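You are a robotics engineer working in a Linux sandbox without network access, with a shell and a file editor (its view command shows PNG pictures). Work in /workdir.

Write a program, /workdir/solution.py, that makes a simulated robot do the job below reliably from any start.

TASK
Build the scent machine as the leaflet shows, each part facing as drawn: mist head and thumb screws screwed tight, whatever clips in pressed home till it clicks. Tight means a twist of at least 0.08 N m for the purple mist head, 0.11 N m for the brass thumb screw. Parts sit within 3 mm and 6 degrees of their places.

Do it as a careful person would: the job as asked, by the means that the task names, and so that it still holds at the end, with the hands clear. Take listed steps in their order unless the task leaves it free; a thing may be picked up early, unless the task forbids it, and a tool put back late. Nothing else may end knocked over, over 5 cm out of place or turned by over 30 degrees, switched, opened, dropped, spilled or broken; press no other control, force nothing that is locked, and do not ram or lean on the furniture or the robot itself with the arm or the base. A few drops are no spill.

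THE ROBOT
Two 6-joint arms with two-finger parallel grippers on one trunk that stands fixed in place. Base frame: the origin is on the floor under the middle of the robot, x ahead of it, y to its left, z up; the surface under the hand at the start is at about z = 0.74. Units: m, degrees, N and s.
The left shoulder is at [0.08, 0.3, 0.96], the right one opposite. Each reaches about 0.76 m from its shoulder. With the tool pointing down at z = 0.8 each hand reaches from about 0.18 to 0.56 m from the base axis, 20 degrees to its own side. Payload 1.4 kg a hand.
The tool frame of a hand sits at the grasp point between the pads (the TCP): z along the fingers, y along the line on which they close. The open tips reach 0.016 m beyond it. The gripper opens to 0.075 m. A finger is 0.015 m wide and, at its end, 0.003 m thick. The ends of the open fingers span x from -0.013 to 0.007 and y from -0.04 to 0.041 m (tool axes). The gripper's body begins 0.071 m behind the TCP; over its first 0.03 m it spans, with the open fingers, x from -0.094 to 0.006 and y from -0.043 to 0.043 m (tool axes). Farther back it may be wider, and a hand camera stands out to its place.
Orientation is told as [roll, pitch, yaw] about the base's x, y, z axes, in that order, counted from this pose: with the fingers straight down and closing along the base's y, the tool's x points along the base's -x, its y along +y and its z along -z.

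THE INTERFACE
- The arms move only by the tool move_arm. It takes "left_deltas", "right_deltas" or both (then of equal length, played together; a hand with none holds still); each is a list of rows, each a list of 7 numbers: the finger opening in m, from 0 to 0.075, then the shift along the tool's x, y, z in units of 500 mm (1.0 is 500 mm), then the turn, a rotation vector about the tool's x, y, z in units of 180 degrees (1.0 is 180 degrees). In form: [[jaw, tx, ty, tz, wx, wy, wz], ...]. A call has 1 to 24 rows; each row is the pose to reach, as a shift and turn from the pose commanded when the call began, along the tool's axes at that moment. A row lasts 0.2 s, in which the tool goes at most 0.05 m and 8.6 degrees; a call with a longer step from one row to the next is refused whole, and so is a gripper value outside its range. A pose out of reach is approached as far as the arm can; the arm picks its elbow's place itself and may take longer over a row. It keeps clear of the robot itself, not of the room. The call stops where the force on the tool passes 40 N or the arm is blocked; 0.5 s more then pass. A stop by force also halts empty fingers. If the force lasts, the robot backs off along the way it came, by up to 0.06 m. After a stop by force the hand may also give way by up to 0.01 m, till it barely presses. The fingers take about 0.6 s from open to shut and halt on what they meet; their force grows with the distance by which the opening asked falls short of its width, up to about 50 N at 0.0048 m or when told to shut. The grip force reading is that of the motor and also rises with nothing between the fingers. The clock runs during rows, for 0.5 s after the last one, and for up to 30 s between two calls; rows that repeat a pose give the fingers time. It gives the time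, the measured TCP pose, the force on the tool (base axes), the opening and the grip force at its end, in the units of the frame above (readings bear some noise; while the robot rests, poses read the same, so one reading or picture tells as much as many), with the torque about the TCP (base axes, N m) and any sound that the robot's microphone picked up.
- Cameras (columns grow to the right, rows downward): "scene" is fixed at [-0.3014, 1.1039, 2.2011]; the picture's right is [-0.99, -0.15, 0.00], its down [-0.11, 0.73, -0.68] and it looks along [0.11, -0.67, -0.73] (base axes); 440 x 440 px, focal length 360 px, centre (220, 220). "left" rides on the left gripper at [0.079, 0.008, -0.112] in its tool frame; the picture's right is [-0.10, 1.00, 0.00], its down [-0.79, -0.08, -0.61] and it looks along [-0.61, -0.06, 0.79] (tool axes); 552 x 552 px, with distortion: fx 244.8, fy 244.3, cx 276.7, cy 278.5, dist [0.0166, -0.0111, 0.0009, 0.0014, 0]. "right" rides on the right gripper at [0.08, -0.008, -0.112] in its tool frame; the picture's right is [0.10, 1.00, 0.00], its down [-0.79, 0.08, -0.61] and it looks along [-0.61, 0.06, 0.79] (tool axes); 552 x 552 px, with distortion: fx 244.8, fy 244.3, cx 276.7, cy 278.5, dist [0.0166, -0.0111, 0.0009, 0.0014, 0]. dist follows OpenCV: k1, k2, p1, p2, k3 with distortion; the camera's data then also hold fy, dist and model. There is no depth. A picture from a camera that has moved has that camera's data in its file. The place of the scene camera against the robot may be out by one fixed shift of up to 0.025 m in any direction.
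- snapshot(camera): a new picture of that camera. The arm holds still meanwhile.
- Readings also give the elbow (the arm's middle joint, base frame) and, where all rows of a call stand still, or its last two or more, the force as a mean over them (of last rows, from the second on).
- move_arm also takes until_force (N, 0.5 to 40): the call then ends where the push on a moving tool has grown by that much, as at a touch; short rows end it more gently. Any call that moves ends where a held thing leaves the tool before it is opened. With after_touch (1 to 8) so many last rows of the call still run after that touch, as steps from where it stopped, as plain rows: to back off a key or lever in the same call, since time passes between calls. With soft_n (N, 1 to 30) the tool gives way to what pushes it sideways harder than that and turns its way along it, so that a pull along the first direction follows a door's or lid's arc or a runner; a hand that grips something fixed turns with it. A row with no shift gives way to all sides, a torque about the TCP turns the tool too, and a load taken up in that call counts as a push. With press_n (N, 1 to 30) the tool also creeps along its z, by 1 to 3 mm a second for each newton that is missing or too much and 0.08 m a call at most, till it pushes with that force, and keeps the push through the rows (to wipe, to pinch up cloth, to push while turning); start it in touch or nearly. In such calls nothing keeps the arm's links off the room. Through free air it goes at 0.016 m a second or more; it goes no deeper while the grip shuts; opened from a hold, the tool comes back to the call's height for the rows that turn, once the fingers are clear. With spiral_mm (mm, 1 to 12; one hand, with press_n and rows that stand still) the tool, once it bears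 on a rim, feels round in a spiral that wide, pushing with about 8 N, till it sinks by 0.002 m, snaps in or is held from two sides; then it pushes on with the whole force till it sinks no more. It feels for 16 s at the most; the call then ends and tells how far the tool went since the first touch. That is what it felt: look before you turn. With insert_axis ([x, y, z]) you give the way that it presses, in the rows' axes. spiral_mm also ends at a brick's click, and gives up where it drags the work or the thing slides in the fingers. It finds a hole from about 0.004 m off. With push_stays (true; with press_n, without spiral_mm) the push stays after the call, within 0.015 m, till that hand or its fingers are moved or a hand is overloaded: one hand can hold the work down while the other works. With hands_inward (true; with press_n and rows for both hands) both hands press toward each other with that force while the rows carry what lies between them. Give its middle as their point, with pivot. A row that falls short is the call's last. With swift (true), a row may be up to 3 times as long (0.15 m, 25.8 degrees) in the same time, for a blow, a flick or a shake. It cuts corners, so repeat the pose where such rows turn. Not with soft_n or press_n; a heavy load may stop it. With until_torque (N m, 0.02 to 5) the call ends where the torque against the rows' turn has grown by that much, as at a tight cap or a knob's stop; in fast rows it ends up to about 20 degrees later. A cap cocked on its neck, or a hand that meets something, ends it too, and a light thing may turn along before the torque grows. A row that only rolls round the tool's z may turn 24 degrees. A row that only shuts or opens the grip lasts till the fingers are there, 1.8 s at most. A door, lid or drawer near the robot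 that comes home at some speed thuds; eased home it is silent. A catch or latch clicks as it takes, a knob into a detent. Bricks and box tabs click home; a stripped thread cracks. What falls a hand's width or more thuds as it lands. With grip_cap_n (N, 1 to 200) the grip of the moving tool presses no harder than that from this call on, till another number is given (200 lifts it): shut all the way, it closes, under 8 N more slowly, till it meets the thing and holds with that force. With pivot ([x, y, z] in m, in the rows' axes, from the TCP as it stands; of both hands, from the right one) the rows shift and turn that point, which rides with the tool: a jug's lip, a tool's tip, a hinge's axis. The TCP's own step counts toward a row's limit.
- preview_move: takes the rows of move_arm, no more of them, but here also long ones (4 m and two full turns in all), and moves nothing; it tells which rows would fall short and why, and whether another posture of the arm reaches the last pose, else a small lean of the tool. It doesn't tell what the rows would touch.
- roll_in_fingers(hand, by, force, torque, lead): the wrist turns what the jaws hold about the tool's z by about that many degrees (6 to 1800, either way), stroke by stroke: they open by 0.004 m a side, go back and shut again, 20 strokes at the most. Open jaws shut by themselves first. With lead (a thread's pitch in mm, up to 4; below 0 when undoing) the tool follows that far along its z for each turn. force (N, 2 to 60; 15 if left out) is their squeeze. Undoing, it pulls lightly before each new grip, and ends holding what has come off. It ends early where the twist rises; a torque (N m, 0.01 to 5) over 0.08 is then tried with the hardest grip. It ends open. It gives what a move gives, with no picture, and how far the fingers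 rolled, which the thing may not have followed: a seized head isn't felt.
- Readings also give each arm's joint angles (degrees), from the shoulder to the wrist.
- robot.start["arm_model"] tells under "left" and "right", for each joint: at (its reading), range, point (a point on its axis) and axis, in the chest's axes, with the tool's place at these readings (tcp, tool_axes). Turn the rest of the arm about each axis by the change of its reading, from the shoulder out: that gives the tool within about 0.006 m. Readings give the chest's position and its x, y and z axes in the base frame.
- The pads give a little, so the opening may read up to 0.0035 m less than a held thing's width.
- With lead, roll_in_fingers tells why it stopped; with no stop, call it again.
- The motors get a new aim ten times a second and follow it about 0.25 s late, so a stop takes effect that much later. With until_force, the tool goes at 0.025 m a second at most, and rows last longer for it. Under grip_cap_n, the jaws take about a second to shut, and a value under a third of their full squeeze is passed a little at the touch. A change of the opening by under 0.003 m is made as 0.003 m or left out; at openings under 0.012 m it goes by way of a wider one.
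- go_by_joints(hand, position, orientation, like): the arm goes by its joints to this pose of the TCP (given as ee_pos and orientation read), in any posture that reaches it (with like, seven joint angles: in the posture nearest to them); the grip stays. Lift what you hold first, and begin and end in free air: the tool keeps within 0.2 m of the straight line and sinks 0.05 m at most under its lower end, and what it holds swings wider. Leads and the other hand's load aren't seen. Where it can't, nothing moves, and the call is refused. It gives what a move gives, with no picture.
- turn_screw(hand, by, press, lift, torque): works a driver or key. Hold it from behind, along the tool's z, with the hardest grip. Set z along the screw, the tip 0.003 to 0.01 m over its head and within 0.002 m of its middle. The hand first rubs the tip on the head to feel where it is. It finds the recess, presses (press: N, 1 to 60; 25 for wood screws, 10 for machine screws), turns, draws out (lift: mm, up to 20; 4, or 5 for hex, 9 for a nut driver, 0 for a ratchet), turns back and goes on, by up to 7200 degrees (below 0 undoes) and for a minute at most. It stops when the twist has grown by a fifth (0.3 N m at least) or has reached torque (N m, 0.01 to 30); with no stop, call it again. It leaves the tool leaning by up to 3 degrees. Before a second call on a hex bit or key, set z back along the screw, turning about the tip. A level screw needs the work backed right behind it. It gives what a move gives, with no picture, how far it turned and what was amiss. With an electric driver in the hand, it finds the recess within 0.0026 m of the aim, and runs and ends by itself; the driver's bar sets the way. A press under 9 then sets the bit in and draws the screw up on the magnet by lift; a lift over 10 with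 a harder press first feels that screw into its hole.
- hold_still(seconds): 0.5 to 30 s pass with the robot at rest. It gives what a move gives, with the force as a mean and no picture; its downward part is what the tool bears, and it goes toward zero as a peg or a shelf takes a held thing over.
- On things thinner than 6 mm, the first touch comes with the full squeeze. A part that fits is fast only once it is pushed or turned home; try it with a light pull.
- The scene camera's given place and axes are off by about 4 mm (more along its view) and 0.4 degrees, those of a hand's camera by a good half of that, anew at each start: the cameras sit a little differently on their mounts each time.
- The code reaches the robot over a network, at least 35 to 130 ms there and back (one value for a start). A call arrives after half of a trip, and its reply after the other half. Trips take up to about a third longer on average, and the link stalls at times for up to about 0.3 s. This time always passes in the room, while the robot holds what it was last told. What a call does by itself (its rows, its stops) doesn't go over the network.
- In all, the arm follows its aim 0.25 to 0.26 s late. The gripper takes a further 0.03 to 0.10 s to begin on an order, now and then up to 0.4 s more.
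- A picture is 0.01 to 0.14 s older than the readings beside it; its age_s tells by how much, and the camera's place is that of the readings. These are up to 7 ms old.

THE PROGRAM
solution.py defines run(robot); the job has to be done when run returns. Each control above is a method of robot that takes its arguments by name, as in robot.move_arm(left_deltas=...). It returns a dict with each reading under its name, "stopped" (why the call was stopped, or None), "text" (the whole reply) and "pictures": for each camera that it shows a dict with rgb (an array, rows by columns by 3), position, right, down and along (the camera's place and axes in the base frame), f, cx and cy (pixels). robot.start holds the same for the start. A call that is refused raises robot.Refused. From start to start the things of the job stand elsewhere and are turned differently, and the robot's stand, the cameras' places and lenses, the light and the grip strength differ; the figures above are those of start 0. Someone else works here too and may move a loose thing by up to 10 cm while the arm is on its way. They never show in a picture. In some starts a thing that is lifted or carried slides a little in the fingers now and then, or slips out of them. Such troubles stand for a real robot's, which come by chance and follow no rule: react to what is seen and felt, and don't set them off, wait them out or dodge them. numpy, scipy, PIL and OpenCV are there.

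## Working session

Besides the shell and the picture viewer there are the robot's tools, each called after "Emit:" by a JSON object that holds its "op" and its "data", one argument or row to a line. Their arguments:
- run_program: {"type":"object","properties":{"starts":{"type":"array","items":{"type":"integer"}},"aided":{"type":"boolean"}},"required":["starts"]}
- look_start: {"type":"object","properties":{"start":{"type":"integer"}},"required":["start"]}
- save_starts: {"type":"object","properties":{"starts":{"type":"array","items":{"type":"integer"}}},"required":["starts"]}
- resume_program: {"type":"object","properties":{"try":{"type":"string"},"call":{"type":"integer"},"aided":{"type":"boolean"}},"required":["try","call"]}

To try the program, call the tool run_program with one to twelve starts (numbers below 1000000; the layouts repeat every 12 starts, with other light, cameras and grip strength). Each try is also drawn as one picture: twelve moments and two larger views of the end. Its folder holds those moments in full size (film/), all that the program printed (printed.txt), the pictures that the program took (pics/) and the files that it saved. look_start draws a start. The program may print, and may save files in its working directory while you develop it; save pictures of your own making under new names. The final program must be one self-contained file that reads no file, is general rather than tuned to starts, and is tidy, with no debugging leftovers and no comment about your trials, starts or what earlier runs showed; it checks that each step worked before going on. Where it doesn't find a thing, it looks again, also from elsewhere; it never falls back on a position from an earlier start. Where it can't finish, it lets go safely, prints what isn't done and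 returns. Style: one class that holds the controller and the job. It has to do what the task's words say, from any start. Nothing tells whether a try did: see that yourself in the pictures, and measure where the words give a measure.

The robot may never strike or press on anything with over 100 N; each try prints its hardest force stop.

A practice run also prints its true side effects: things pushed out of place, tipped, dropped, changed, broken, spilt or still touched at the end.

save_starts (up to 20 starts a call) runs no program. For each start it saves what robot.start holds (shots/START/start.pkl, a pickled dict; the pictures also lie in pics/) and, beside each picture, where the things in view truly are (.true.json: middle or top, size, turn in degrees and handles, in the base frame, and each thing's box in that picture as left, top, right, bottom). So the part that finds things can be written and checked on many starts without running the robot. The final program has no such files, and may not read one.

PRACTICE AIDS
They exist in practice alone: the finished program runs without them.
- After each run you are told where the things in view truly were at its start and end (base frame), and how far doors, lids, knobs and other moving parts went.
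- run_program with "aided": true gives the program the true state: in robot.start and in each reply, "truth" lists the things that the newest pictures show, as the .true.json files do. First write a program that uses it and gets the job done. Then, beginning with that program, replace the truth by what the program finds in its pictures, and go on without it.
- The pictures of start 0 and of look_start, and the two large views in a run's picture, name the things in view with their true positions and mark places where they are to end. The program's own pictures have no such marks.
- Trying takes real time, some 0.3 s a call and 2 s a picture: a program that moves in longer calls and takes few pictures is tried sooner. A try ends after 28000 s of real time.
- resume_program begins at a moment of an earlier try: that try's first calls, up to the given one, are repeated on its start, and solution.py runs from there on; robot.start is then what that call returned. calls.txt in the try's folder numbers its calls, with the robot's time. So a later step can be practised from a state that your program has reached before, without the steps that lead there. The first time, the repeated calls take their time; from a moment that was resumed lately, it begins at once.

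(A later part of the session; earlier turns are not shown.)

```bash
cd /workdir; cat src/r_job.py
```

```text
    # ------------------------------------------------------------ fitting a part

    def plan_return(self, hand, part, first, prices, last):
        """The cheapest way to turn a part by passing it to the other hand and back: its cost, first grasp and passes."""
        grasps, between, untried = grasps_of(part.kind), prices + np.inf, prices.copy()
        for _ in range(6):
            back = self.plan_handover(OTHER[hand], part, grasps, untried, last)
            if back:
                between[back.first] = back.cost
                untried[np.add(*apart(grasps.poses, grasps.poses[back.first])) < 14] = np.inf
        out = self.plan_handover(hand, part, grasps, first, between)
        return (out.cost + 2 * HANDOVER_PRICE, hand, out.first, [between, last]) if out else (np.inf, hand, 0, None)

    def plan_install(self, part, step, shake):
        """The cheapest way to get a part into its place: the hand that takes it, its grasp, and the passes.

        Each pass to the other hand is given by the prices of that hand's grasps. The passes are
        None where the part can only be taken up, to be laid down and taken anew.
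        """
        def cheapest():
            return min(plans, key=lambda plan: plan[0])

        grasps, turns, lifts = grasps_of(part.kind), SYMMETRY[part.kind], np.unique([0, step.drop])
        prices = grasps.prices + shake * self.rng.random(len(grasps.prices))
        goals = (at(z=lifts)[:, None] @ self.chassis.T @ step.place @ turns).reshape(-1, 4, 4)
        early = np.repeat(lifts > 0, len(turns)) * (0.3 + 1.5 * step.clips)
        there = {hand: self.offers(hand, part, goals, [(4, 0), (2, 0.5)], early, 1 + 10 * step.twist, rise=step.rim + 38)
                 for hand in SIDE}
        last = {hand: prices + there[hand].cost for hand in SIDE}
        for bold in (False, True):
            here, plans = self.ways_to_take(part, bold), []
            first = {hand: prices + here[hand].cost for hand in SIDE}
            for hand in SIDE:
                direct = first[hand] + there[hand].cost
                plans += [(direct.min(), hand, direct.argmin(), []), (first[hand].min() + 20, hand, first[hand].argmin(), None)]
            for hand in SIDE if part.kind not in HEAVY else ():
                if first[hand].min() + last[OTHER[hand]].min() + HANDOVER_PRICE < cheapest()[0]:
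                    passing = self.plan_handover(hand, part, grasps, first[hand], last[OTHER[hand]])
                    if passing:
                        plans.append((passing.cost + HANDOVER_PRICE, hand, passing.first, [last[OTHER[hand]]]))
                if first[hand].min() + last[hand].min() + 3 * HANDOVER_PRICE < cheapest()[0]:
                    plans.append(self.plan_return(hand, part, first[hand], prices, last[hand]))
            cost, hand, g, passes = cheapest()
            if cost < 8:
                break
        self.note("plan", part.kind, cost, "bold" * bold, hand, passes and len(passes), grasps.widths[g], grasps.poses[g][:3, 3], "tilts", slope(-here[hand].tool[g][:3, 2]), slope(-there[hand].tool[g][:3, 2]), "z", there[hand].pose[g][2, 3], [round(p[0], 1) for p in plans])  #DBG
        return SimpleNamespace(cost=cost, hand=hand, g=g, passes=passes, here=here[hand], there=there, stand=self.chassis.T)

    def install(self, part, step, shake):
        """Picks a part up, passes it from hand to hand if need be, and lowers it into its place."""
        plan = self.plan_install(part, step, shake)
        hand, g = plan.hand, plan.g
        if not np.isfinite(plan.cost):
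            raise Trouble("there is no way to take the " + part.kind)
        if part is self.cover and plan.passes is not None:
            self.travel(hand, at(z=45) @ plan.there[hand].tool[g], JAW_OPEN)
            self.register(hand, 5)
            self.register(hand)
        self.pick(hand, part, plan.here, g)
        if plan.passes is None:
            raise Trouble("the %s has to be taken in another way" % part.kind)
        for prices in plan.passes:
            g, hand = self.hand_over(hand, part, prices), OTHER[hand]
        place = inv(plan.stand) @ plan.there[hand].pose[g]
        place[2, 3] = step.place[2, 3]
        self.seat(hand, part, step, place, plan.there[hand].jaw[g])

    def seat(self, hand, part, step, place, jaw):
        """Brings the held part over its place on the chassis, feels it in, pushes it home if it clips and lets go."""
        def over(lift):
            return at(z=lift) @ self.chassis.T @ place @ inv(part.grip)

        def look(doubt):
            self.check_held(hand, self.view_from(hand) if part is self.cover else self.register(hand, doubt))

        def fits_at(lift):
            T = over(lift)[None]
            return np.isfinite(self.strain(hand, T, step.rim, 0) + crowding(self.room(), T, part.width, 2))[0]

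        self.travel(hand, over(step.rim + 32))
        look(5)
        aside, pushes = np.zeros(2), 0
        for attempt in range(5):
            if not fits_at(step.drop + 3):
                raise Trouble("the %s cannot be put in as it is held" % part.kind)
            self.steer(hand, over(step.rim + 10))
            for _ in range(2):
                look(1)
                self.settle(hand, at(*aside) @ over(step.rim + 5), 0.6, 5)
            self.true(part.kind)  #DBG
            grip = part.grip
            went_in = self.edge_in(hand, part, step, place) if step.tip else self.feel_in(hand, part, step)
            if went_in and step.clips and pushes < 2 and fits_at(1):
                went_in, pushes = self.push_home(hand, part.grip[:3, 3]), pushes + 1
            if went_in:
                self.let_go(hand, jaw)
                return
            self.relax(hand)
            self.slide(hand, at(z=step.rim + 20 - self.lift_of(hand, step)) @ self.tool(hand), 4.0)
            look(4)
            # Where the rim has tipped the part in the fingers, the next try goes toward its lower side.
            tipped = step_between(self.tool(hand) @ grip, part.T)[3:5]
            aside = tipped[::-1] * [1, -1] if norm(tipped) > 4 else self.rng.normal(size=2) * (attempt > 0)
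            aside = 1.2 * unit(aside)
        raise Trouble("the %s does not go in" % part.kind)

    def lift_of(self, hand, step):
        """How far the held part is above its place."""
        self.note("lift", step_between(self.chassis.T @ step.place, self.tool(hand) @ self.held[hand].grip)[:3])  #DBG
        return (self.tool(hand) @ self.held[hand].grip)[2, 3] - step.place[2, 3]

    def feel_in(self, hand, part, step):
        """Lowers the held part onto its peg or into its hole, feeling round if need be; tells whether it went in."""
        low = max(step.rest, step.drop)
        for _ in range(3):
            self.touch_down(hand)
            self.bear_down(hand, self.tool(hand), 7, part.grip[:3, 3])
            if self.clicks or self.lift_of(hand, step) < step.rest + 0.2 * min(step.rim - step.rest, 13):
                return True
            down = -self.tool(hand)[2, :3]
            self.send(hand, np.array([self.aim[hand]] * 6), press_n=7, spiral_mm=6, insert_axis=down.tolist())
            sank, lift = self.reading["stopped"], self.lift_of(hand, step)
            self.relax(hand)
            if not sank or lift < low + 5:
                return lift < low + (5 if sank else 0.3 * min(step.rim - low, 13))
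        return False

    def edge_in(self, hand, part, step, place):
        """Lowers the held part into its pocket, one end first where it meets the rim; tells whether it went in."""
        low = max(step.rest, step.drop)
        self.touch_down(hand)
        lift = self.lift_of(hand, step)
        if self.clicks or lift < low + 0.25 * min(step.rim - low, 13):
            return True
        if part is not self.cover:
            # The camera judges distance worst, so the rim's height corrects the grip along the line of sight.
            sight = unit(self.mount[hand][:3, 3] - part.grip[:3, 3])
            shift = at(*0.8 * sight * np.clip(step.rim - lift, -5, 5) / max(self.tool(hand)[2, :3] @ sight, 0.7))
            part.grip, part.gripped = shift @ part.grip, shift @ part.gripped
        for _ in range(3):
            before = self.lift_of(hand, step)
            self.dip_and_slide(hand, part, place, step.tip)
            self.touch_down(hand)
            lift = self.lift_of(hand, step)
            if self.clicks or lift < low + 4.5 or lift > before - 5:
                break
        return self.clicks or lift < low + 4.5

    def dip_and_slide(self, hand, part, place, tip):
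        """Tips the held part, sweeps its low end sideways till that dips in, slides it up to the end and levels it."""
        def end_at(side):
            corners = apply(place, part.shape.corners)
            return at(side * (side * corners[:, 0]).max(), place[1, 3], corners[:, 2].min())

        def poses(side, along, across, swivel, tip, lift=0.0):
            end, middle = end_at(side), at(*place[:3, 3])
            lift += (self.tool(hand) @ part.grip @ inv(place) @ end - end)[2, 3]
            return (self.chassis.T @ at(inward * side * along, across, lift) @ end @ about("y", side * tip) @ inv(end)
                    @ middle @ about("z", swivel) @ inv(middle) @ place @ inv(part.grip))

        def price(side):
            T = poses(side, np.array([-short, 2]), 0, 0, tip)
            hemmed_in = np.minimum(crowding(self.room(), T, part.width), 4)
            return (self.strain(hand, T, 10, 0) + hemmed_in).max() + 1.5 * self.rng.random()

        def wave(count, rows):
            return np.sin(2 * np.pi * count * np.arange(1, rows + 1) / rows)

        inward, short = (-1, 6) if part is self.cover else (1, 4.5)
        side = min((-1, 1), key=price)
        point = (part.grip @ inv(place) @ end_at(side))[:3, 3]
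        start = poses(side, -short, 0, 0, tip, 5)
        self.slide(hand, at(z=5) @ self.tool(hand), 4.0)
        self.steer(hand, start, 3.0)
        self.settle(hand, start, 1.0, 2)
        self.touch_down(hand)
        self.note("dip", side, step_between(self.chassis.T @ place, self.tool(hand) @ part.grip))  #DBG
        for along, across, swivel, tips in (
                (-short, wave(1.5, 47) * np.linspace(short + 6, short, 47), 0, tip),
                (np.linspace(-short, 9, 23), 3 * wave(3, 23), 1.5 * wave(2, 23), tip),
                (np.linspace(9, 3, 16), 2 * wave(1, 16), wave(2, 16), np.linspace(tip, 0, 16))):
            self.lean(hand, poses(side, along, across, swivel, tips), 4, point)
            self.note("slid", step_between(self.chassis.T @ place, self.tool(hand) @ part.grip))  #DBG
        self.relax(hand)

    def push_home(self, hand, point):
        """Pushes down ever harder till there is a click, unless the tool slides off; tells whether it clicked."""
        start = self.tool(hand)
        for force in (13, 19, 25, 31):
            if self.clicks or apart(start, self.tool(hand))[0] > 14:
                break
            self.bear_down(hand, start, force, point)
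        return self.clicks > 0

    def is_in(self, part, step):
        """Looks from two sides whether a part sits in its place, and notes it if so."""
        part.place = None
        if part.T is None or norm((part.T - self.chassis.T @ step.place)[:2, 3]) > 15:
            return False
        places = step.place @ SYMMETRY[part.kind]
        place = places[apart(self.chassis.T @ places, part.T)[1].argmin()]
        hand, views = min(SIDE, key=self.parked.get), []
        for _ in range(2):
            T = self.viewpoint(hand, (self.chassis.T @ place)[:3, 3] + [0, 0, 6 + 45 * (part is self.cover)], views, 140, part)
            if T is not None:
                self.travel(hand, T, JAW_OPEN)
            before = self.chassis.T
            view = self.view_from(hand) if part is self.cover else self.register(hand, 3)
            for earlier in views:
                earlier.T = self.chassis.T @ inv(before) @ earlier.T
            views.append(view)
        goal = self.chassis.T @ place
        fits = [self.judge(part, views, at(z=lift) @ goal, spread([1.5, 1.5, 2.5], 3))
                for lift in np.arange(0, min(step.rim, 16) + 1, 3.5)]
        if part is not self.cover:
            for tip in (12, 0), (-12, 0), (0, 12), (0, -12):
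                fits.append(self.judge(part, views, nudged(goal, [0, 0, 5, *tip, 0]), spread(3, 5)))
                fits[-1].merit -= 0.04
            fits.append(self.refit(part, views, at(z=4) @ goal, spread(3, 8)))
            fits[-1].merit -= 0.04
        fit = max(fits, key=lambda fit: fit.merit)
        off, part.T = step_between(goal, fit.T), fit.T
        self.note("is_in", part.kind, fit.merit, fit.support, off)  #DBG
        self.true(part.kind)  #DBG
        for view in views: self.picture(view, part, fit.T, "in")  #DBG
        shift, turn, lift = (6, 2, 5.5) if part is self.cover else (3, 7, step.rest + 2.5)
        if fit.merit > LIKELY and norm(off[:2]) < shift and norm(off[3:]) < turn and off[2] < lift:
            part.T, part.place, part.lift = goal, place, off[2]
        return part.place is not None

    def press(self, part):
        """Presses a part home with the shut fingertips, till it clicks."""
        yaw, pitch = (a.ravel() for a in np.meshgrid(np.arange(0, 360, 15), (0, 15, 30, -15)))
        top = apply(part.place, part.shape.corners)[:, 2].max() + max(part.lift, 0)
        poses = at(*part.place[:2, 3], top) @ about("z", yaw) @ about("y", -pitch) @ DOWN @ at(np.where(pitch > 0, 3, -1), 0, -16)
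        T = self.chassis.T @ poses
        across = 2 * np.abs(poses[:, 0, 0]) * (part.kind in ("cell", "card"))
        price = crowding(self.room(part), at(z=1) @ T, 0) + across + np.abs(pitch) / 20 + 0.3 * self.rng.random(len(T))
        cost = {hand: price + self.strain(hand, T) + self.parked[hand]
                + np.abs(self.reach(hand, T)[0] - self.joints(hand)).max(1) / 200 for hand in SIDE}
        hand = min(SIDE, key=lambda hand: cost[hand].min())
        pose = poses[cost[hand].argmin()]
        self.set_jaw(hand, 0, grip_cap_n=15)
        self.travel(hand, at(z=25) @ self.chassis.T @ pose)
        self.register(hand, 4)
        self.steer(hand, at(z=9) @ self.chassis.T @ pose)
        self.register(hand)
        self.settle(hand, at(z=5) @ self.chassis.T @ pose, 0.8, 5)
        self.touch_down(hand)
        self.note("touched", step_between(self.chassis.T @ pose, self.tool(hand)))  #DBG
        if (self.tool(hand) - self.chassis.T @ pose)[2, 3] > -12:
            self.push_home(hand, np.array([0, 0, 16.0]))
        self.relax(hand)
        self.slide(hand, at(z=25) @ self.tool(hand))
        if not self.clicks:
            raise Trouble("the %s did not click" % part.kind)

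    def tighten(self, part, step):
        """Takes a part from straight above and screws it in, half a turn at a time, till it holds its twist."""
        def arc(hand):
            T = at(*part.T[:3, 3] + [0, 0, z]) @ about("z", -np.arange(0, 720, 7.5)) @ DOWN @ at(-PAD)
            q, spare = self.reach(hand, T)
            runs = np.array([np.cumprod(spare[k:k + 25] > 4).sum() for k in range(48)])
            k = np.argmax(runs - np.abs(SIDE[hand] * q[:48, 5] - 92) / 1000)
            if runs[k] < 9:
                return T[:0], -np.inf
            return T[k:k + runs[k]], runs[k] + spare[k:k + runs[k]].min() / 100

        def turn(poses, twist):
            start = self.tool(hand)
            self.send(hand, self.command(hand, poses), until_torque=twist)
            self.note("turned", apart(start, self.tool(hand))[1], self.tool(hand)[2, 3] - part.T[2, 3], self.reading[hand + "_torque"])  #DBG
            return "torque" in (self.reading["stopped"] or ""), apart(start, self.tool(hand))[1]

        z, width, force = KNURLS[part.kind]
        hand, firm, done = max(SIDE, key=lambda hand: arc(hand)[1]), False, False
        T = arc(hand)[0]
        if not len(T):
            raise Trouble("the %s is too far off to be turned" % part.kind)
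        self.travel(hand, at(z=25) @ T[0], width + 14)
        self.register(hand, 5)
        for _ in range(int(50 / len(T) * step.rest / step.pitch) + 8):
            self.register(hand)
            T = arc(hand)[0]
            if not len(T):
                break
            self.steer(hand, T[0], 3)
            self.settle(hand, T[0], 1.0)
            self.shut(hand, part, width, force)
            stopped, angle = turn(at(z=-np.minimum(np.arange(len(T) - 1), 4)) @ T[1:], 1.15 * step.twist)
            done, firm = firm and stopped and angle < 50, stopped
            if stopped and not done:
                self.relax(hand)
                turn(self.tool(hand) @ at(PAD) @ about("z", np.arange(1, 21)) @ at(-PAD), 0.2)
            self.relax(hand)
            self.set_jaw(hand, width + 14)
            if done:
                break
            self.play(hand, self.command(hand, at(z=3) @ T[apart(T, self.tool(hand))[1].argmin()::-1]))
        self.slide(hand, at(z=30) @ self.tool(hand))
        if not (self.is_in(part, step) and part.lift < 2 and done):
            raise Trouble("the %s is not tight" % part.kind)

    # ------------------------------------------------------------ the job

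    def next_part(self, kind):
        """A loose part of this kind, freshly located; of several, the least tried, and then the highest."""
        if kind == "cover":
            self.locate_large(self.cover)
            return self.cover
        loose = [part for part in self.parts if part.kind == kind and part.place is None]
        part = min(loose, key=lambda part: (np.inf, 0) if part.T is None else (
            part.tries * (beside_chassis(self.chassis.T, part) > 0), -part.T[2, 3]))
        part.tries += 1
        self.locate(part)
        return part

    def complete(self, step):
        """Carries out one step of the leaflet, starting over from what is seen whenever something goes wrong."""
        part, presses = None, 0
        for attempt in range(10):
            try:
                if attempt:
                    self.recover()
                if part and self.is_in(part, step) and presses > 1 and part.lift > 2:
                    part.place = None
                if part is None or part.place is None:
                    part, presses = self.next_part(step.kind), 0
                    self.install(part, step, 0.4 * attempt)
                    if not self.is_in(part, step):
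                        raise Trouble("the %s does not sit in its place" % step.kind)
                if step.clips and not self.clicks:
                    presses += 1
                    self.press(part)
                if step.twist:
                    self.tighten(part, step)
                return
            except Trouble as trouble:
                self.note("TROUBLE", trouble)  #DBG
                print("Starting over, since %s." % trouble)
        raise Trouble("the %s could not be fitted" % step.kind)

    def prepare(self):
        """Takes stock and, if it can, brings the chassis within easy reach."""
        self.take_stock()
        for attempt in range(3):
            try:
                if attempt:
                    self.recover()
                return self.bring_chassis()
            except Trouble as trouble:
                self.note("TROUBLE", trouble)  #DBG
                print("Starting over, since %s." % trouble)
        self.recover()

    def stand_clear(self):
        """Takes both hands away from the work, empty."""
        for attempt in range(3):
            try:
                if attempt or any(self.held.values()):
                    self.machine_known = True
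                    self.recover()
                for hand in sorted(SIDE, key=self.parked.get):
                    self.park(hand)
                return
            except Trouble as trouble:
                print("Standing clear again, since %s." % trouble)

    def build(self):
        todo = list(STEPS)
        try:
            self.prepare()
            while todo:
                self.complete(todo[0])
                todo.pop(0)
            print("The scent machine is built.")
        except Trouble as trouble:
            print("Giving up, since %s. Not done: %s." % (trouble, ", ".join(step.kind for step in todo)))
        self.stand_clear()


def run(robot):
    ScentMachineBuilder(robot).build()
```

```bash
cd /workdir; cat src/q_handle.py
```

```text
    # ------------------------------------------------------------ planning a grasp

    def strain(self, hand, T, rise=45, least=3.0):
        """A price for how awkward each tool pose is for the arm; infinite with less room than that to its limits."""
        spare = np.minimum(*(joints_for(hand, self.errors[hand], at(z=lift) @ T)[1] for lift in (0, rise)))
        tilt = slope(-T[..., :3, 2])
        return np.where((spare > least) & (tilt < 72 - 2 * least), (tilt / 45) ** 2 + 0.12 * np.maximum(12 - spare, 0), np.inf)

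    def offers(self, hand, part, poses, margins, prices=0.0, upright=0.0, askew=((0, 0),), rise=45, give=0.0):
        """For each grasp on a part at one of these poses: the lowest price, with its pose, tool pose and opening.

        margins: the room beside each pad and its price. askew: by how much the fingers may lean
        and swivel against the part, which turns into line as they shut.
        """
        grasps, room, (lean, swivel) = grasps_of(part.kind), self.room(part), np.transpose(askew)
        T = poses[:, None, None] @ grasps.poses @ (at(z=8 - np.abs(lean) / 6) @ about("x", lean))[:, None]
        T[..., :3, :3] = about("z", swivel)[:, None, :3, :3] @ T[..., :3, :3]
        T = (T @ at(z=-8)).reshape(-1, len(grasps.poses), 4, 4)
        prices = (np.ones(len(poses)) * prices)[:, None] + np.abs(lean) / 6 + np.abs(swivel) / 8
        cost = self.strain(hand, T, rise) + prices.reshape(-1, 1) + upright * slope(-T[..., :3, 2]) / 45
        angle = np.radians(np.tile(np.abs(swivel), len(poses)))[:, None]
        widths, every = (grasps.widths + 14 * np.sin(angle)) / np.cos(angle), np.arange(len(grasps.poses))
        best = SimpleNamespace(cost=every + np.inf, row=every * 0, jaw=every * 0.0)
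        for row in np.argsort(cost, 0)[:np.isfinite(cost).sum(0).max()]:
            for margin, extra in margins:
                g = np.flatnonzero(cost[row, every] + extra < best.cost - 0.1)
                jaw = np.minimum(widths[row[g], g] + 2 * margin, JAW_OPEN)
                total = cost[row[g], g] + extra + crowding(room, T[row[g], g], jaw, give)
                free = np.isfinite(total)
                total[free] += crowding(room, T[row[g], g][free] @ at(z=-APPROACH), jaw[free])
                better = total < best.cost[g]
                g = g[better]
                best.cost[g], best.row[g], best.jaw[g] = total[better], row[g], jaw[better]
        best.pose, best.tool = poses[best.row // len(askew)], T[best.row, every]
        return best

    def ways_to_take(self, part, bold):
        """Each hand's offers for a part where it lies; bold ones come closer to other things, and askew."""
        turns, light = SYMMETRY[part.kind], part.kind not in HEAVY
        leans = (0, -12, 12) if light and len(turns) <= 4 else (0,)
        swivels = (0, -15, 15, -30, 30) if light and bold else (0,)
        margins = [(8, 0), (4, 0.8)] + [(2.5, 2.5)] * bold
        return {hand: self.offers(hand, part, part.T @ turns, margins, askew=list(product(leans, swivels)), give=3 * bold)
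                for hand in SIDE}

    def reach_to_meet(self, hand, T):
        """The least room to the joint limits on a hand's way to each of these meeting poses."""
        return np.min([joints_for(hand, self.errors[hand], pose)[1] for pose in (T, *way_to_meet(hand, T, 2))], 0)

    def meeting(self, giver, poses, part, grasps, widths):
        """The giver's best pose, of these, for both hands to have their grasps on a part; None if there is none."""
        taker, relief = OTHER[giver], np.maximum(self.room(part)[12], HEADROOM)
        pairs = np.stack([poses, poses @ inv(grasps[0]) @ grasps[1]], 1)
        wrists = apply(pairs, -WRIST_TO_TCP[None])[..., 0, 1]
        pairs = pairs[SIDE[giver] * (wrists[:, 0] - wrists[:, 1]) > 150]
        spare = np.minimum(self.reach_to_meet(giver, pairs[:, 0]), self.reach_to_meet(taker, pairs[:, 1]))
        price = pairs[:, 0, 2, 3] / 150 - np.minimum(spare, 22) / 10
        for k in np.flatnonzero(spare > 7)[np.argsort(price[spare > 7])[:30]]:
            gaps = []
            for n, hand in enumerate((giver, taker)):
                way, jaw = way_to_meet(hand, pairs[k, n], 6), min(widths[n] + 14, JAW_OPEN)
                points = apply(way, np.concatenate(hand_points(jaw, 3)))
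                gaps += [gap_over(relief, points).min() - 20,
                         hands_apart(inv(pairs[k, 1 - n]) @ way, widths[1 - n], jaw).min() - 6,
                         -depth_in(part.shape, apply(grasps[n] @ inv(pairs[k, n]), points)).max() - 4]
            if min(gaps) > 0:
                return pairs[k, 0]
        return None

    def plan_handover(self, giver, part, held, first, second):
        """The cheapest way to pass a part on, from one of the grasps held (prices: first) to any (prices: second)."""
        grasps, turns = grasps_of(part.kind), SYMMETRY[part.kind][::1 + len(SYMMETRY[part.kind]) // 12]
        a, b, s = (k.ravel() for k in np.meshgrid(np.argsort(first)[:70], np.argsort(second)[:120], range(len(turns))))
        relative = inv(held.poses)[a] @ turns[s] @ grasps.poses[b]
        cost = first[a] + second[b] + np.where(relative[:, 2, 2] < 0.3, 0, np.inf)
        poses = meeting_poses(giver)
        poses = poses[self.reach_to_meet(giver, poses) > 7]
        order = np.argsort(cost)[:min(np.isfinite(cost).sum(), 6000)]
        for k in (order[start:start + 300] for start in range(0, len(order), 300)):
            gap = np.min([hands_apart(relative[k], held.widths[a[k]] + u, grasps.widths[b[k]] + v)
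                          for u, v in ((0, 14), (10, 0))], 0)
            cost[k] += np.where(gap > 2.5, 0.3 * np.maximum(6 - gap, 0), np.inf)
            for j in k[np.argsort(cost[k])[:min((gap > 2.5).sum(), 12)]]:
                pair = held.poses[a[j]], turns[s[j]] @ grasps.poses[b[j]]
                T = self.meeting(giver, poses, part, pair, (held.widths[a[j]], grasps.widths[b[j]]))
                if T is not None:
                    return SimpleNamespace(cost=cost[j], first=a[j], second=b[j], turn=turns[s[j]], T=T)
        return None

    # ------------------------------------------------------------ picking up and letting go

    def steer(self, hand, T, step=6.0):
        """Moves the tool straight to T, allowing for how far it trails its command just now."""
        trail = np.clip(self.trail(hand), self.sag[hand] - 2, self.sag[hand] + 2)
        goal = forward(hand, np.clip(self.reach(hand, T)[0] + trail, JOINT_MIN, JOINT_MAX))
        self.play(hand, stepped(self.aim[hand], goal, step, min(step / 2, 7)))

    def settle(self, hand, T, tolerance, tries=3):
        """Nudges the tool till it is at T."""
        for _ in range(tries):
            off = step_between(self.tool(hand), T)
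            if norm(off * [1, 1, 0.3, 0.3, 0.3, 0.5]) < tolerance:
                break
            self.steer(hand, T, 3.0)
        self.note("settled", step_between(T, self.tool(hand)))  #DBG

    def shut(self, hand, part, width, force):
        """Shuts the fingers on a part, and checks that they stop at its width."""
        self.set_jaw(hand, 0, grip_cap_n=force)
        if not width - 4.5 < self.opening(hand) < width + 2.5:
            raise Trouble("the fingers shut to %.0f mm on the %s" % (self.opening(hand), part.kind))

    def see_held(self, hand, view):
        """Refines how the part lies in the fingers, where it may also have slid; tells whether it is there."""
        def fit_with(earlier, slid):
            views = [SimpleNamespace(**dict(vars(v), T=view.T)) for v in earlier] + [view]
            if slid:
                cov = carried(spread([4, 0.6, 4], [1.5, 12, 1.5]), tool, T[:3, 3])
                depth = np.r_[unit(T[:3, 3] - view.T[:3, 3]), 0, 0, 0] / (part.shape.radius / 14)
                return self.refit(part, views, T, inv(inv(cov) + np.outer(depth, depth)))
            cov = carried(spread([1.3, 0.4, 1.3], [0.8, 2.5, 0.8]), tool, T[:3, 3])
            return self.judge(part, views, tool @ part.grip, cov, T)

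        part, tool = self.held[hand], view.T @ inv(self.mount[hand])
        T = tool @ part.gripped
        doubt = fit_with([], True).merit > fit_with([], False).merit + 0.12
        if doubt:  # a second picture, against another background
            self.play(hand, at(z=[12, 24]) @ self.aim[hand])
            part.views = [self.view_from(hand)]
            self.play(hand, at(z=[-12, -24]) @ self.aim[hand])
        fit = fit_with(part.views[-2:], False)
        slid = fit_with(part.views, True) if doubt else fit
        self.note("held", part.kind, fit.merit, fit.support, step_between(inv(tool) @ T, inv(tool) @ fit.T), *(("slid", slid.merit, step_between(inv(tool) @ T, inv(tool) @ slid.T)) if doubt else ()))  #DBG
        if slid.merit > max(fit.merit + 0.14, LIKELY):
            fit, part.gripped = slid, inv(tool) @ slid.T
        self.picture(view, part, fit.T, "held")  #DBG
        part.views.append(view)
        if fit.merit > 0.4:
            part.grip = inv(tool) @ fit.T
        part.T = tool @ part.grip
        return fit.merit > 0.4

    def check_held(self, hand, view):
        part = self.held[hand]
        if self.opening(hand) < part.width - 4.5 or not self.see_held(hand, view):
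            raise Trouble("the %s is not in the fingers as it should be" % part.kind)

    def close_in(self, hand, part, grasp, g, view, cov):
        """From just short of a part: fits it once more, moves in to the grasp number g and shuts the fingers."""
        grasps, fit = grasps_of(part.kind), self.refit(part, [view], part.T, cov)
        self.note("before", part.kind, fit.merit, fit.support, step_between(part.T, fit.T))  #DBG
        self.picture(view, part, fit.T, "before")  #DBG
        if fit.merit < LIKELY:
            raise Trouble("the %s is not where it was" % part.kind)
        part.T, target = fit.T, fit.T @ grasp
        for short in (22, 4):
            self.steer(hand, target @ at(z=-short))
        self.steer(hand, target, 3.0)
        self.settle(hand, target, 1.0)
        off = step_between(np.eye(4), inv(target) @ self.tool(hand))
        self.shut(hand, part, grasps.widths[g], 200 if part.kind in HEAVY else 45)
        self.held = dict.fromkeys(SIDE) | {hand: part}
        part.grip = part.gripped = inv(grasps.poses[g] @ nudged(np.eye(4), off * [1, 0, 1, 0, 1, 0]))
        part.width, part.views = grasps.widths[g], []

    def pick(self, hand, part, offer, g):
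        """Takes a part by the grasp number g of an offer."""
        part.T = part.home = offer.pose[g]
        self.travel(hand, offer.tool[g] @ at(z=-APPROACH), offer.jaw[g])
        self.close_in(hand, part, inv(part.T) @ offer.tool[g], g, self.look(hand), spread([2.5, 2.5, 0.8], [1.5, 1.5, 3]))
        self.clicks, raised = 0, at(z=25) @ self.tool(hand)
        self.slide(hand, raised, 5.0)
        for _ in range(2 * (part.kind in HEAVY)):
            self.sag[hand] = self.trail(hand)
            self.slide(hand, raised, 5.0)
        self.check_held(hand, self.view_from(hand))

    def hand_over(self, giver, part, prices):
        """Passes a part to the other hand, whose grasps have these prices; gives the number of the new grasp."""
        taker, grasps, width = OTHER[giver], grasps_of(part.kind), part.width
        held = SimpleNamespace(poses=inv(part.grip)[None], widths=np.array([width]))
        plan = self.plan_handover(giver, part, held, np.zeros(1), prices)
        if plan is None:
            raise Trouble("the %s cannot be handed over as it is held" % part.kind)
        grasp = plan.turn @ grasps.poses[plan.second]
        self.note("handover", plan.cost, plan.T[:3, 3], plan.T[:3, 2], (plan.T @ part.grip @ grasp)[:3, 2], grasps.widths[plan.second])  #DBG
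        self.travel(giver, way_to_meet(giver, plan.T, 2)[1])
        self.together = True
        self.travel(taker, way_to_meet(taker, plan.T @ part.grip @ grasp, 2)[1], grasps.widths[plan.second] + 14)
        self.slide(giver, plan.T, 12.0)
        self.check_held(giver, self.view_from(giver))
        self.slide(taker, way_to_meet(taker, part.T @ grasp, 2)[0], 12.0)
        view = self.view_from(taker)
        part.T = part.T @ plan.turn
        self.close_in(taker, part, grasps.poses[plan.second], plan.second, view, spread(3, 2))
        self.withdraw(giver, width + 10)
        self.check_held(taker, self.view_from(taker))
        return plan.second

    def withdraw(self, hand, jaw):
        """Opens the fingers that far and draws them back, away from the other hand if that is near."""
        self.set_jaw(hand, jaw)
        if self.together:
            for T in way_to_meet(hand, self.tool(hand), 2):
                self.slide(hand, T, 10.0)
            self.together = False
            self.park(hand)
        else:
            self.slide(hand, self.tool(hand) @ at(z=-APPROACH), 6.0)

    def let_go(self, hand, jaw):
        part, self.held[hand], self.sag[hand] = self.held[hand], None, np.zeros(6)
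        part.T = self.tool(hand) @ part.grip
        self.relax(hand, 1.5)
        self.withdraw(hand, jaw)

    def touch_down(self, hand):
        """Lowers the tool straight, till it or what it holds bears lightly on something."""
        goal, heights = self.tool(hand), [np.inf, np.inf]
        if self.held[hand]:
            self.held[hand].views = []
        while len(heights) < 40:
            heights.append(self.tool(hand)[2, 3])
            if heights[-3] - heights[-1] < 4.5:
                return
            goal[2, 3] = heights[-1] - 6
            self.steer(hand, goal, 3.5)

    def bear_down(self, hand, start, force, point):
        """Presses straight down with a point of the tool, which is kept over its pose at the start."""
        T = at(z=(self.tool(hand) - start)[2, 3]) @ start
        self.lean(hand, np.array([T] * 6), force - np.array([6, 4, 2, 0, 0, 0]), point)
        self.note("bear", force, step_between(start, self.tool(hand)))  #DBG

    def free_spots(self, hand, part):
        """Flat spots with room for a part, priced; a tray is best, as it keeps things from rolling."""
        relief, inland = self.room(part)[1][::4, ::4], 4 * distance_transform_edt(self.table[::4, ::4])
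        room = 4 * np.maximum(*(distance_transform_edt(relief == level) for level in (0, TRAY_FLOOR))) - part.shape.radius
        free = (room > 3) & (inland > part.shape.radius + 35)
        spots = np.c_[np.argwhere(free) * 4 + MAP_CORNER, relief[free]]
        prices = (norm(spots[:, :2] - [440, SIDE[hand] * 230], axis=1) / 120 - spots[:, 2] / 8
                  + np.maximum(30 - room[free], 0) / 8 + 0.5 * self.rng.random(len(spots)))
        prices += np.interp((np.abs(apply(inv(self.stand), spots)[:, :2]) - [115, 67.5]).max(1) - part.shape.radius,
                            (ELBOW_ROOM, ELBOW_ROOM + 1, 70), (10, 1.5, 0))
        chosen = []
        while len(chosen) < 12 and np.isfinite(prices).any():
            chosen.append(np.r_[spots[prices.argmin()], prices.min()])
            prices[norm(spots - chosen[-1][:3], axis=1) < 35] = np.inf
        return np.reshape(chosen, (-1, 4))

    def resting_places(self, hand, part):
        """Tool poses in which the held part lies on a free spot, priced."""
        if part.kind in HEAVY:
            return (part.home @ inv(part.grip))[None], np.zeros(1)
        spots, alike = self.free_spots(hand, part), SYMMETRY[part.kind][::1 + len(SYMMETRY[part.kind]) // 20]
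        turns = np.r_[(RESTING[part.kind][:, None] @ alike).reshape(-1, 4, 4), (DOWN @ part.grip)[None]]
        lift = -apply(turns, part.shape.corners)[..., 2].min(1)
        T = at(z=lift) @ turns @ inv(part.grip)
        prices = np.r_[np.arange(len(turns) - 1) // len(alike), 6] + np.ptp(apply(turns, part.shape.corners)[..., 2], 1) / 24
        dip = np.maximum(-apply(T, np.concatenate(hand_points(part.width + 10)))[..., 2].min(1), 0)
        T = at(*spots[:, :3].T)[:, None, None] @ ROUND[::2, None] @ at(z=dip) @ T
        return T.reshape(-1, 4, 4), np.broadcast_to(spots[:, 3, None, None] + prices + dip, T.shape[:3]).ravel()

    def put_down(self, hand):
        """Lays what a hand holds on a free spot."""
        part = self.held[hand]
        T, prices = self.resting_places(hand, part)
        cost = prices + self.strain(hand, T)
        best = np.argsort(cost)[:600]
        cost = cost[best] + crowding(self.room(), at(z=2) @ T[best], min(part.width + 10, JAW_OPEN))
        self.note("put down", cost.min(), (T[best[cost.argmin()]] @ part.grip)[:3, 3])  #DBG
        if np.isfinite(cost).any():
            self.travel(hand, at(z=16) @ T[best[cost.argmin()]])
        self.touch_down(hand)
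        self.let_go(hand, part.width + 10)

    def recover(self):
        """After a mishap: brings the hands into free air, lays down what they hold and finds the machine again."""
        for hand in sorted(SIDE, key=lambda hand: self.held[hand] is not None):
            part = self.held[hand]
            self.relax(hand)
            if part and (self.opening(hand) < part.width - 4.5 or part.width < 5 and not self.see_held(hand, self.view_from(hand))):
                part.T = self.tool(hand) @ part.grip
                part.T[2, 3] = height(self.room()[1], part.T[:3, 3]) + 10 * (part.kind not in HEAVY)
                part, self.held[hand], self.sag[hand] = None, None, np.zeros(6)
            if part:
                self.slide(hand, at(z=30) @ self.tool(hand), 5.0)
                self.put_down(hand)
            elif not self.parked[hand]:
                self.withdraw(hand, self.opening(hand) + 10)
        if not self.machine_known:
            self.locate_large(self.base())

    # ------------------------------------------------------------ the chassis

    def stand_price(self, T):
        """A price for how far the arms must reach with the chassis at each pose, and how the cover gets onto it."""
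        price, covering = 0.0, np.full(len(T), 40.0)
        for step, part in zip((step for step in STEPS if step.kind != "cover"), self.parts):
            far = {hand: norm((T @ step.place)[:, :2, 3] - [SHOULDER_X, s * SHOULDER_Y], axis=1) for hand, s in SIDE.items()}
            side, nearer = "left" if part.T is None or part.T[1, 3] > self.chassis.T[1, 3] else "right", np.minimum(*far.values())
            direct, passed = ((np.maximum(way - 440, 0) / 90) ** 2 for way in (far[side], nearer))
            price += np.minimum(direct, passed + 1.5) + 40 * step.twist * (np.maximum(nearer - 445, 0) / 30) ** 2
        grasps, step = grasps_of("cover"), next(step for step in STEPS if step.kind == "cover")
        for hand in SIDE:
            first = grasps.prices + self.strain(hand, self.cover.T @ grasps.poses)
            for g in np.flatnonzero(first < 1.5):
                tool = T @ step.place @ grasps.poses[g]
                covering = np.minimum(covering, first[g] + self.strain(hand, tool, step.rim + 45))
        return price + covering

    def stands(self):
        """Places for the chassis, one for each way that it may face, priced by reach and by the parts in the way."""
        x, y = np.mgrid[370:560:10, -200:201:10].reshape(2, -1)
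        taken, inland = self.room(self.chassis, *self.parts)[12], distance_transform_edt(self.table)
        rim, best = skin([box(230, 135, 0, 0.1, None)], 20), []
        for yaw in range(-180, 180, 15):
            T = at(x, y) @ about("z", yaw)
            edge = height(inland, apply(T, rim)).min(1)
            free = (height(taken, apply(T, rim)).max(1) == 0) & (edge > 8)
            if free.any():
                T, price = T[free], self.stand_price(T[free]) + np.maximum(2 - edge[free] / 25, 0)
                for part in self.others(*self.large.values()):
                    price += np.interp(beside_chassis(T, part), (ELBOW_ROOM, ELBOW_ROOM + 1, 70), (5, 1.5, 0))
                best.append((T[price.argmin()], price.min()))
        return map(np.array, zip(*best, (self.chassis.T, 1e3)))

    def set_aside(self, part):
        """Takes a loose part in any way and lays it on a free spot."""
        self.locate(part)
        here, prices = self.ways_to_take(part, True), grasps_of(part.kind).prices
        hand = min(SIDE, key=lambda hand: (prices + here[hand].cost).min())
        if not np.isfinite(here[hand].cost.min()):
            raise Trouble("there is no way to take the " + part.kind)
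        self.pick(hand, part, here[hand], (prices + here[hand].cost).argmin())
        self.put_down(hand)

    def plan_stand(self):
        """The cheapest way to bring the chassis to where both arms reach it well; None if it may stay."""
        chassis, plans = self.chassis, []
        stands, prices = self.stands()
        self.note("stand", self.stand_price(chassis.T[None]), prices.min())  #DBG
        for hand in SIDE if self.stand_price(chassis.T[None])[0] > prices.min() + 2 else ():
            here = self.offers(hand, chassis, chassis.T[None], [(9, 0)])
            there = self.offers(hand, chassis, stands, [(6, 0)], 2 * prices)
            total = grasps_of("chassis").prices + here.cost + there.cost
            g = total.argmin()
            if np.isfinite(total[g]):
                plans.append(SimpleNamespace(cost=total[g], hand=hand, here=here, g=g, stand=there.pose[g]))
        return min(plans, key=lambda plan: plan.cost, default=None)

    def bring_chassis(self):
        """Moves the chassis within easy reach, once the parts that lie in its way are set aside."""
        chassis = self.chassis
        for _ in range(3):
            plan = self.plan_stand()
            if plan is None:
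                return
            hand, self.stand = plan.hand, plan.stand
            self.note("plan", plan.cost, hand, plan.g, step_between(np.eye(4), plan.stand))  #DBG
            for part in self.others(*self.large.values()):
                if beside_chassis(plan.stand, part) < ELBOW_ROOM:
                    self.set_aside(part)
            self.machine_known = False
            self.pick(hand, chassis, plan.here, plan.g)
            self.travel(hand, at(z=20) @ plan.stand @ inv(chassis.grip))
            self.touch_down(hand)
            self.let_go(hand, chassis.width + 14)
            self.move_machine(levelled(chassis.T, 0))
            self.register(hand, 6)
            self.machine_known = True
```

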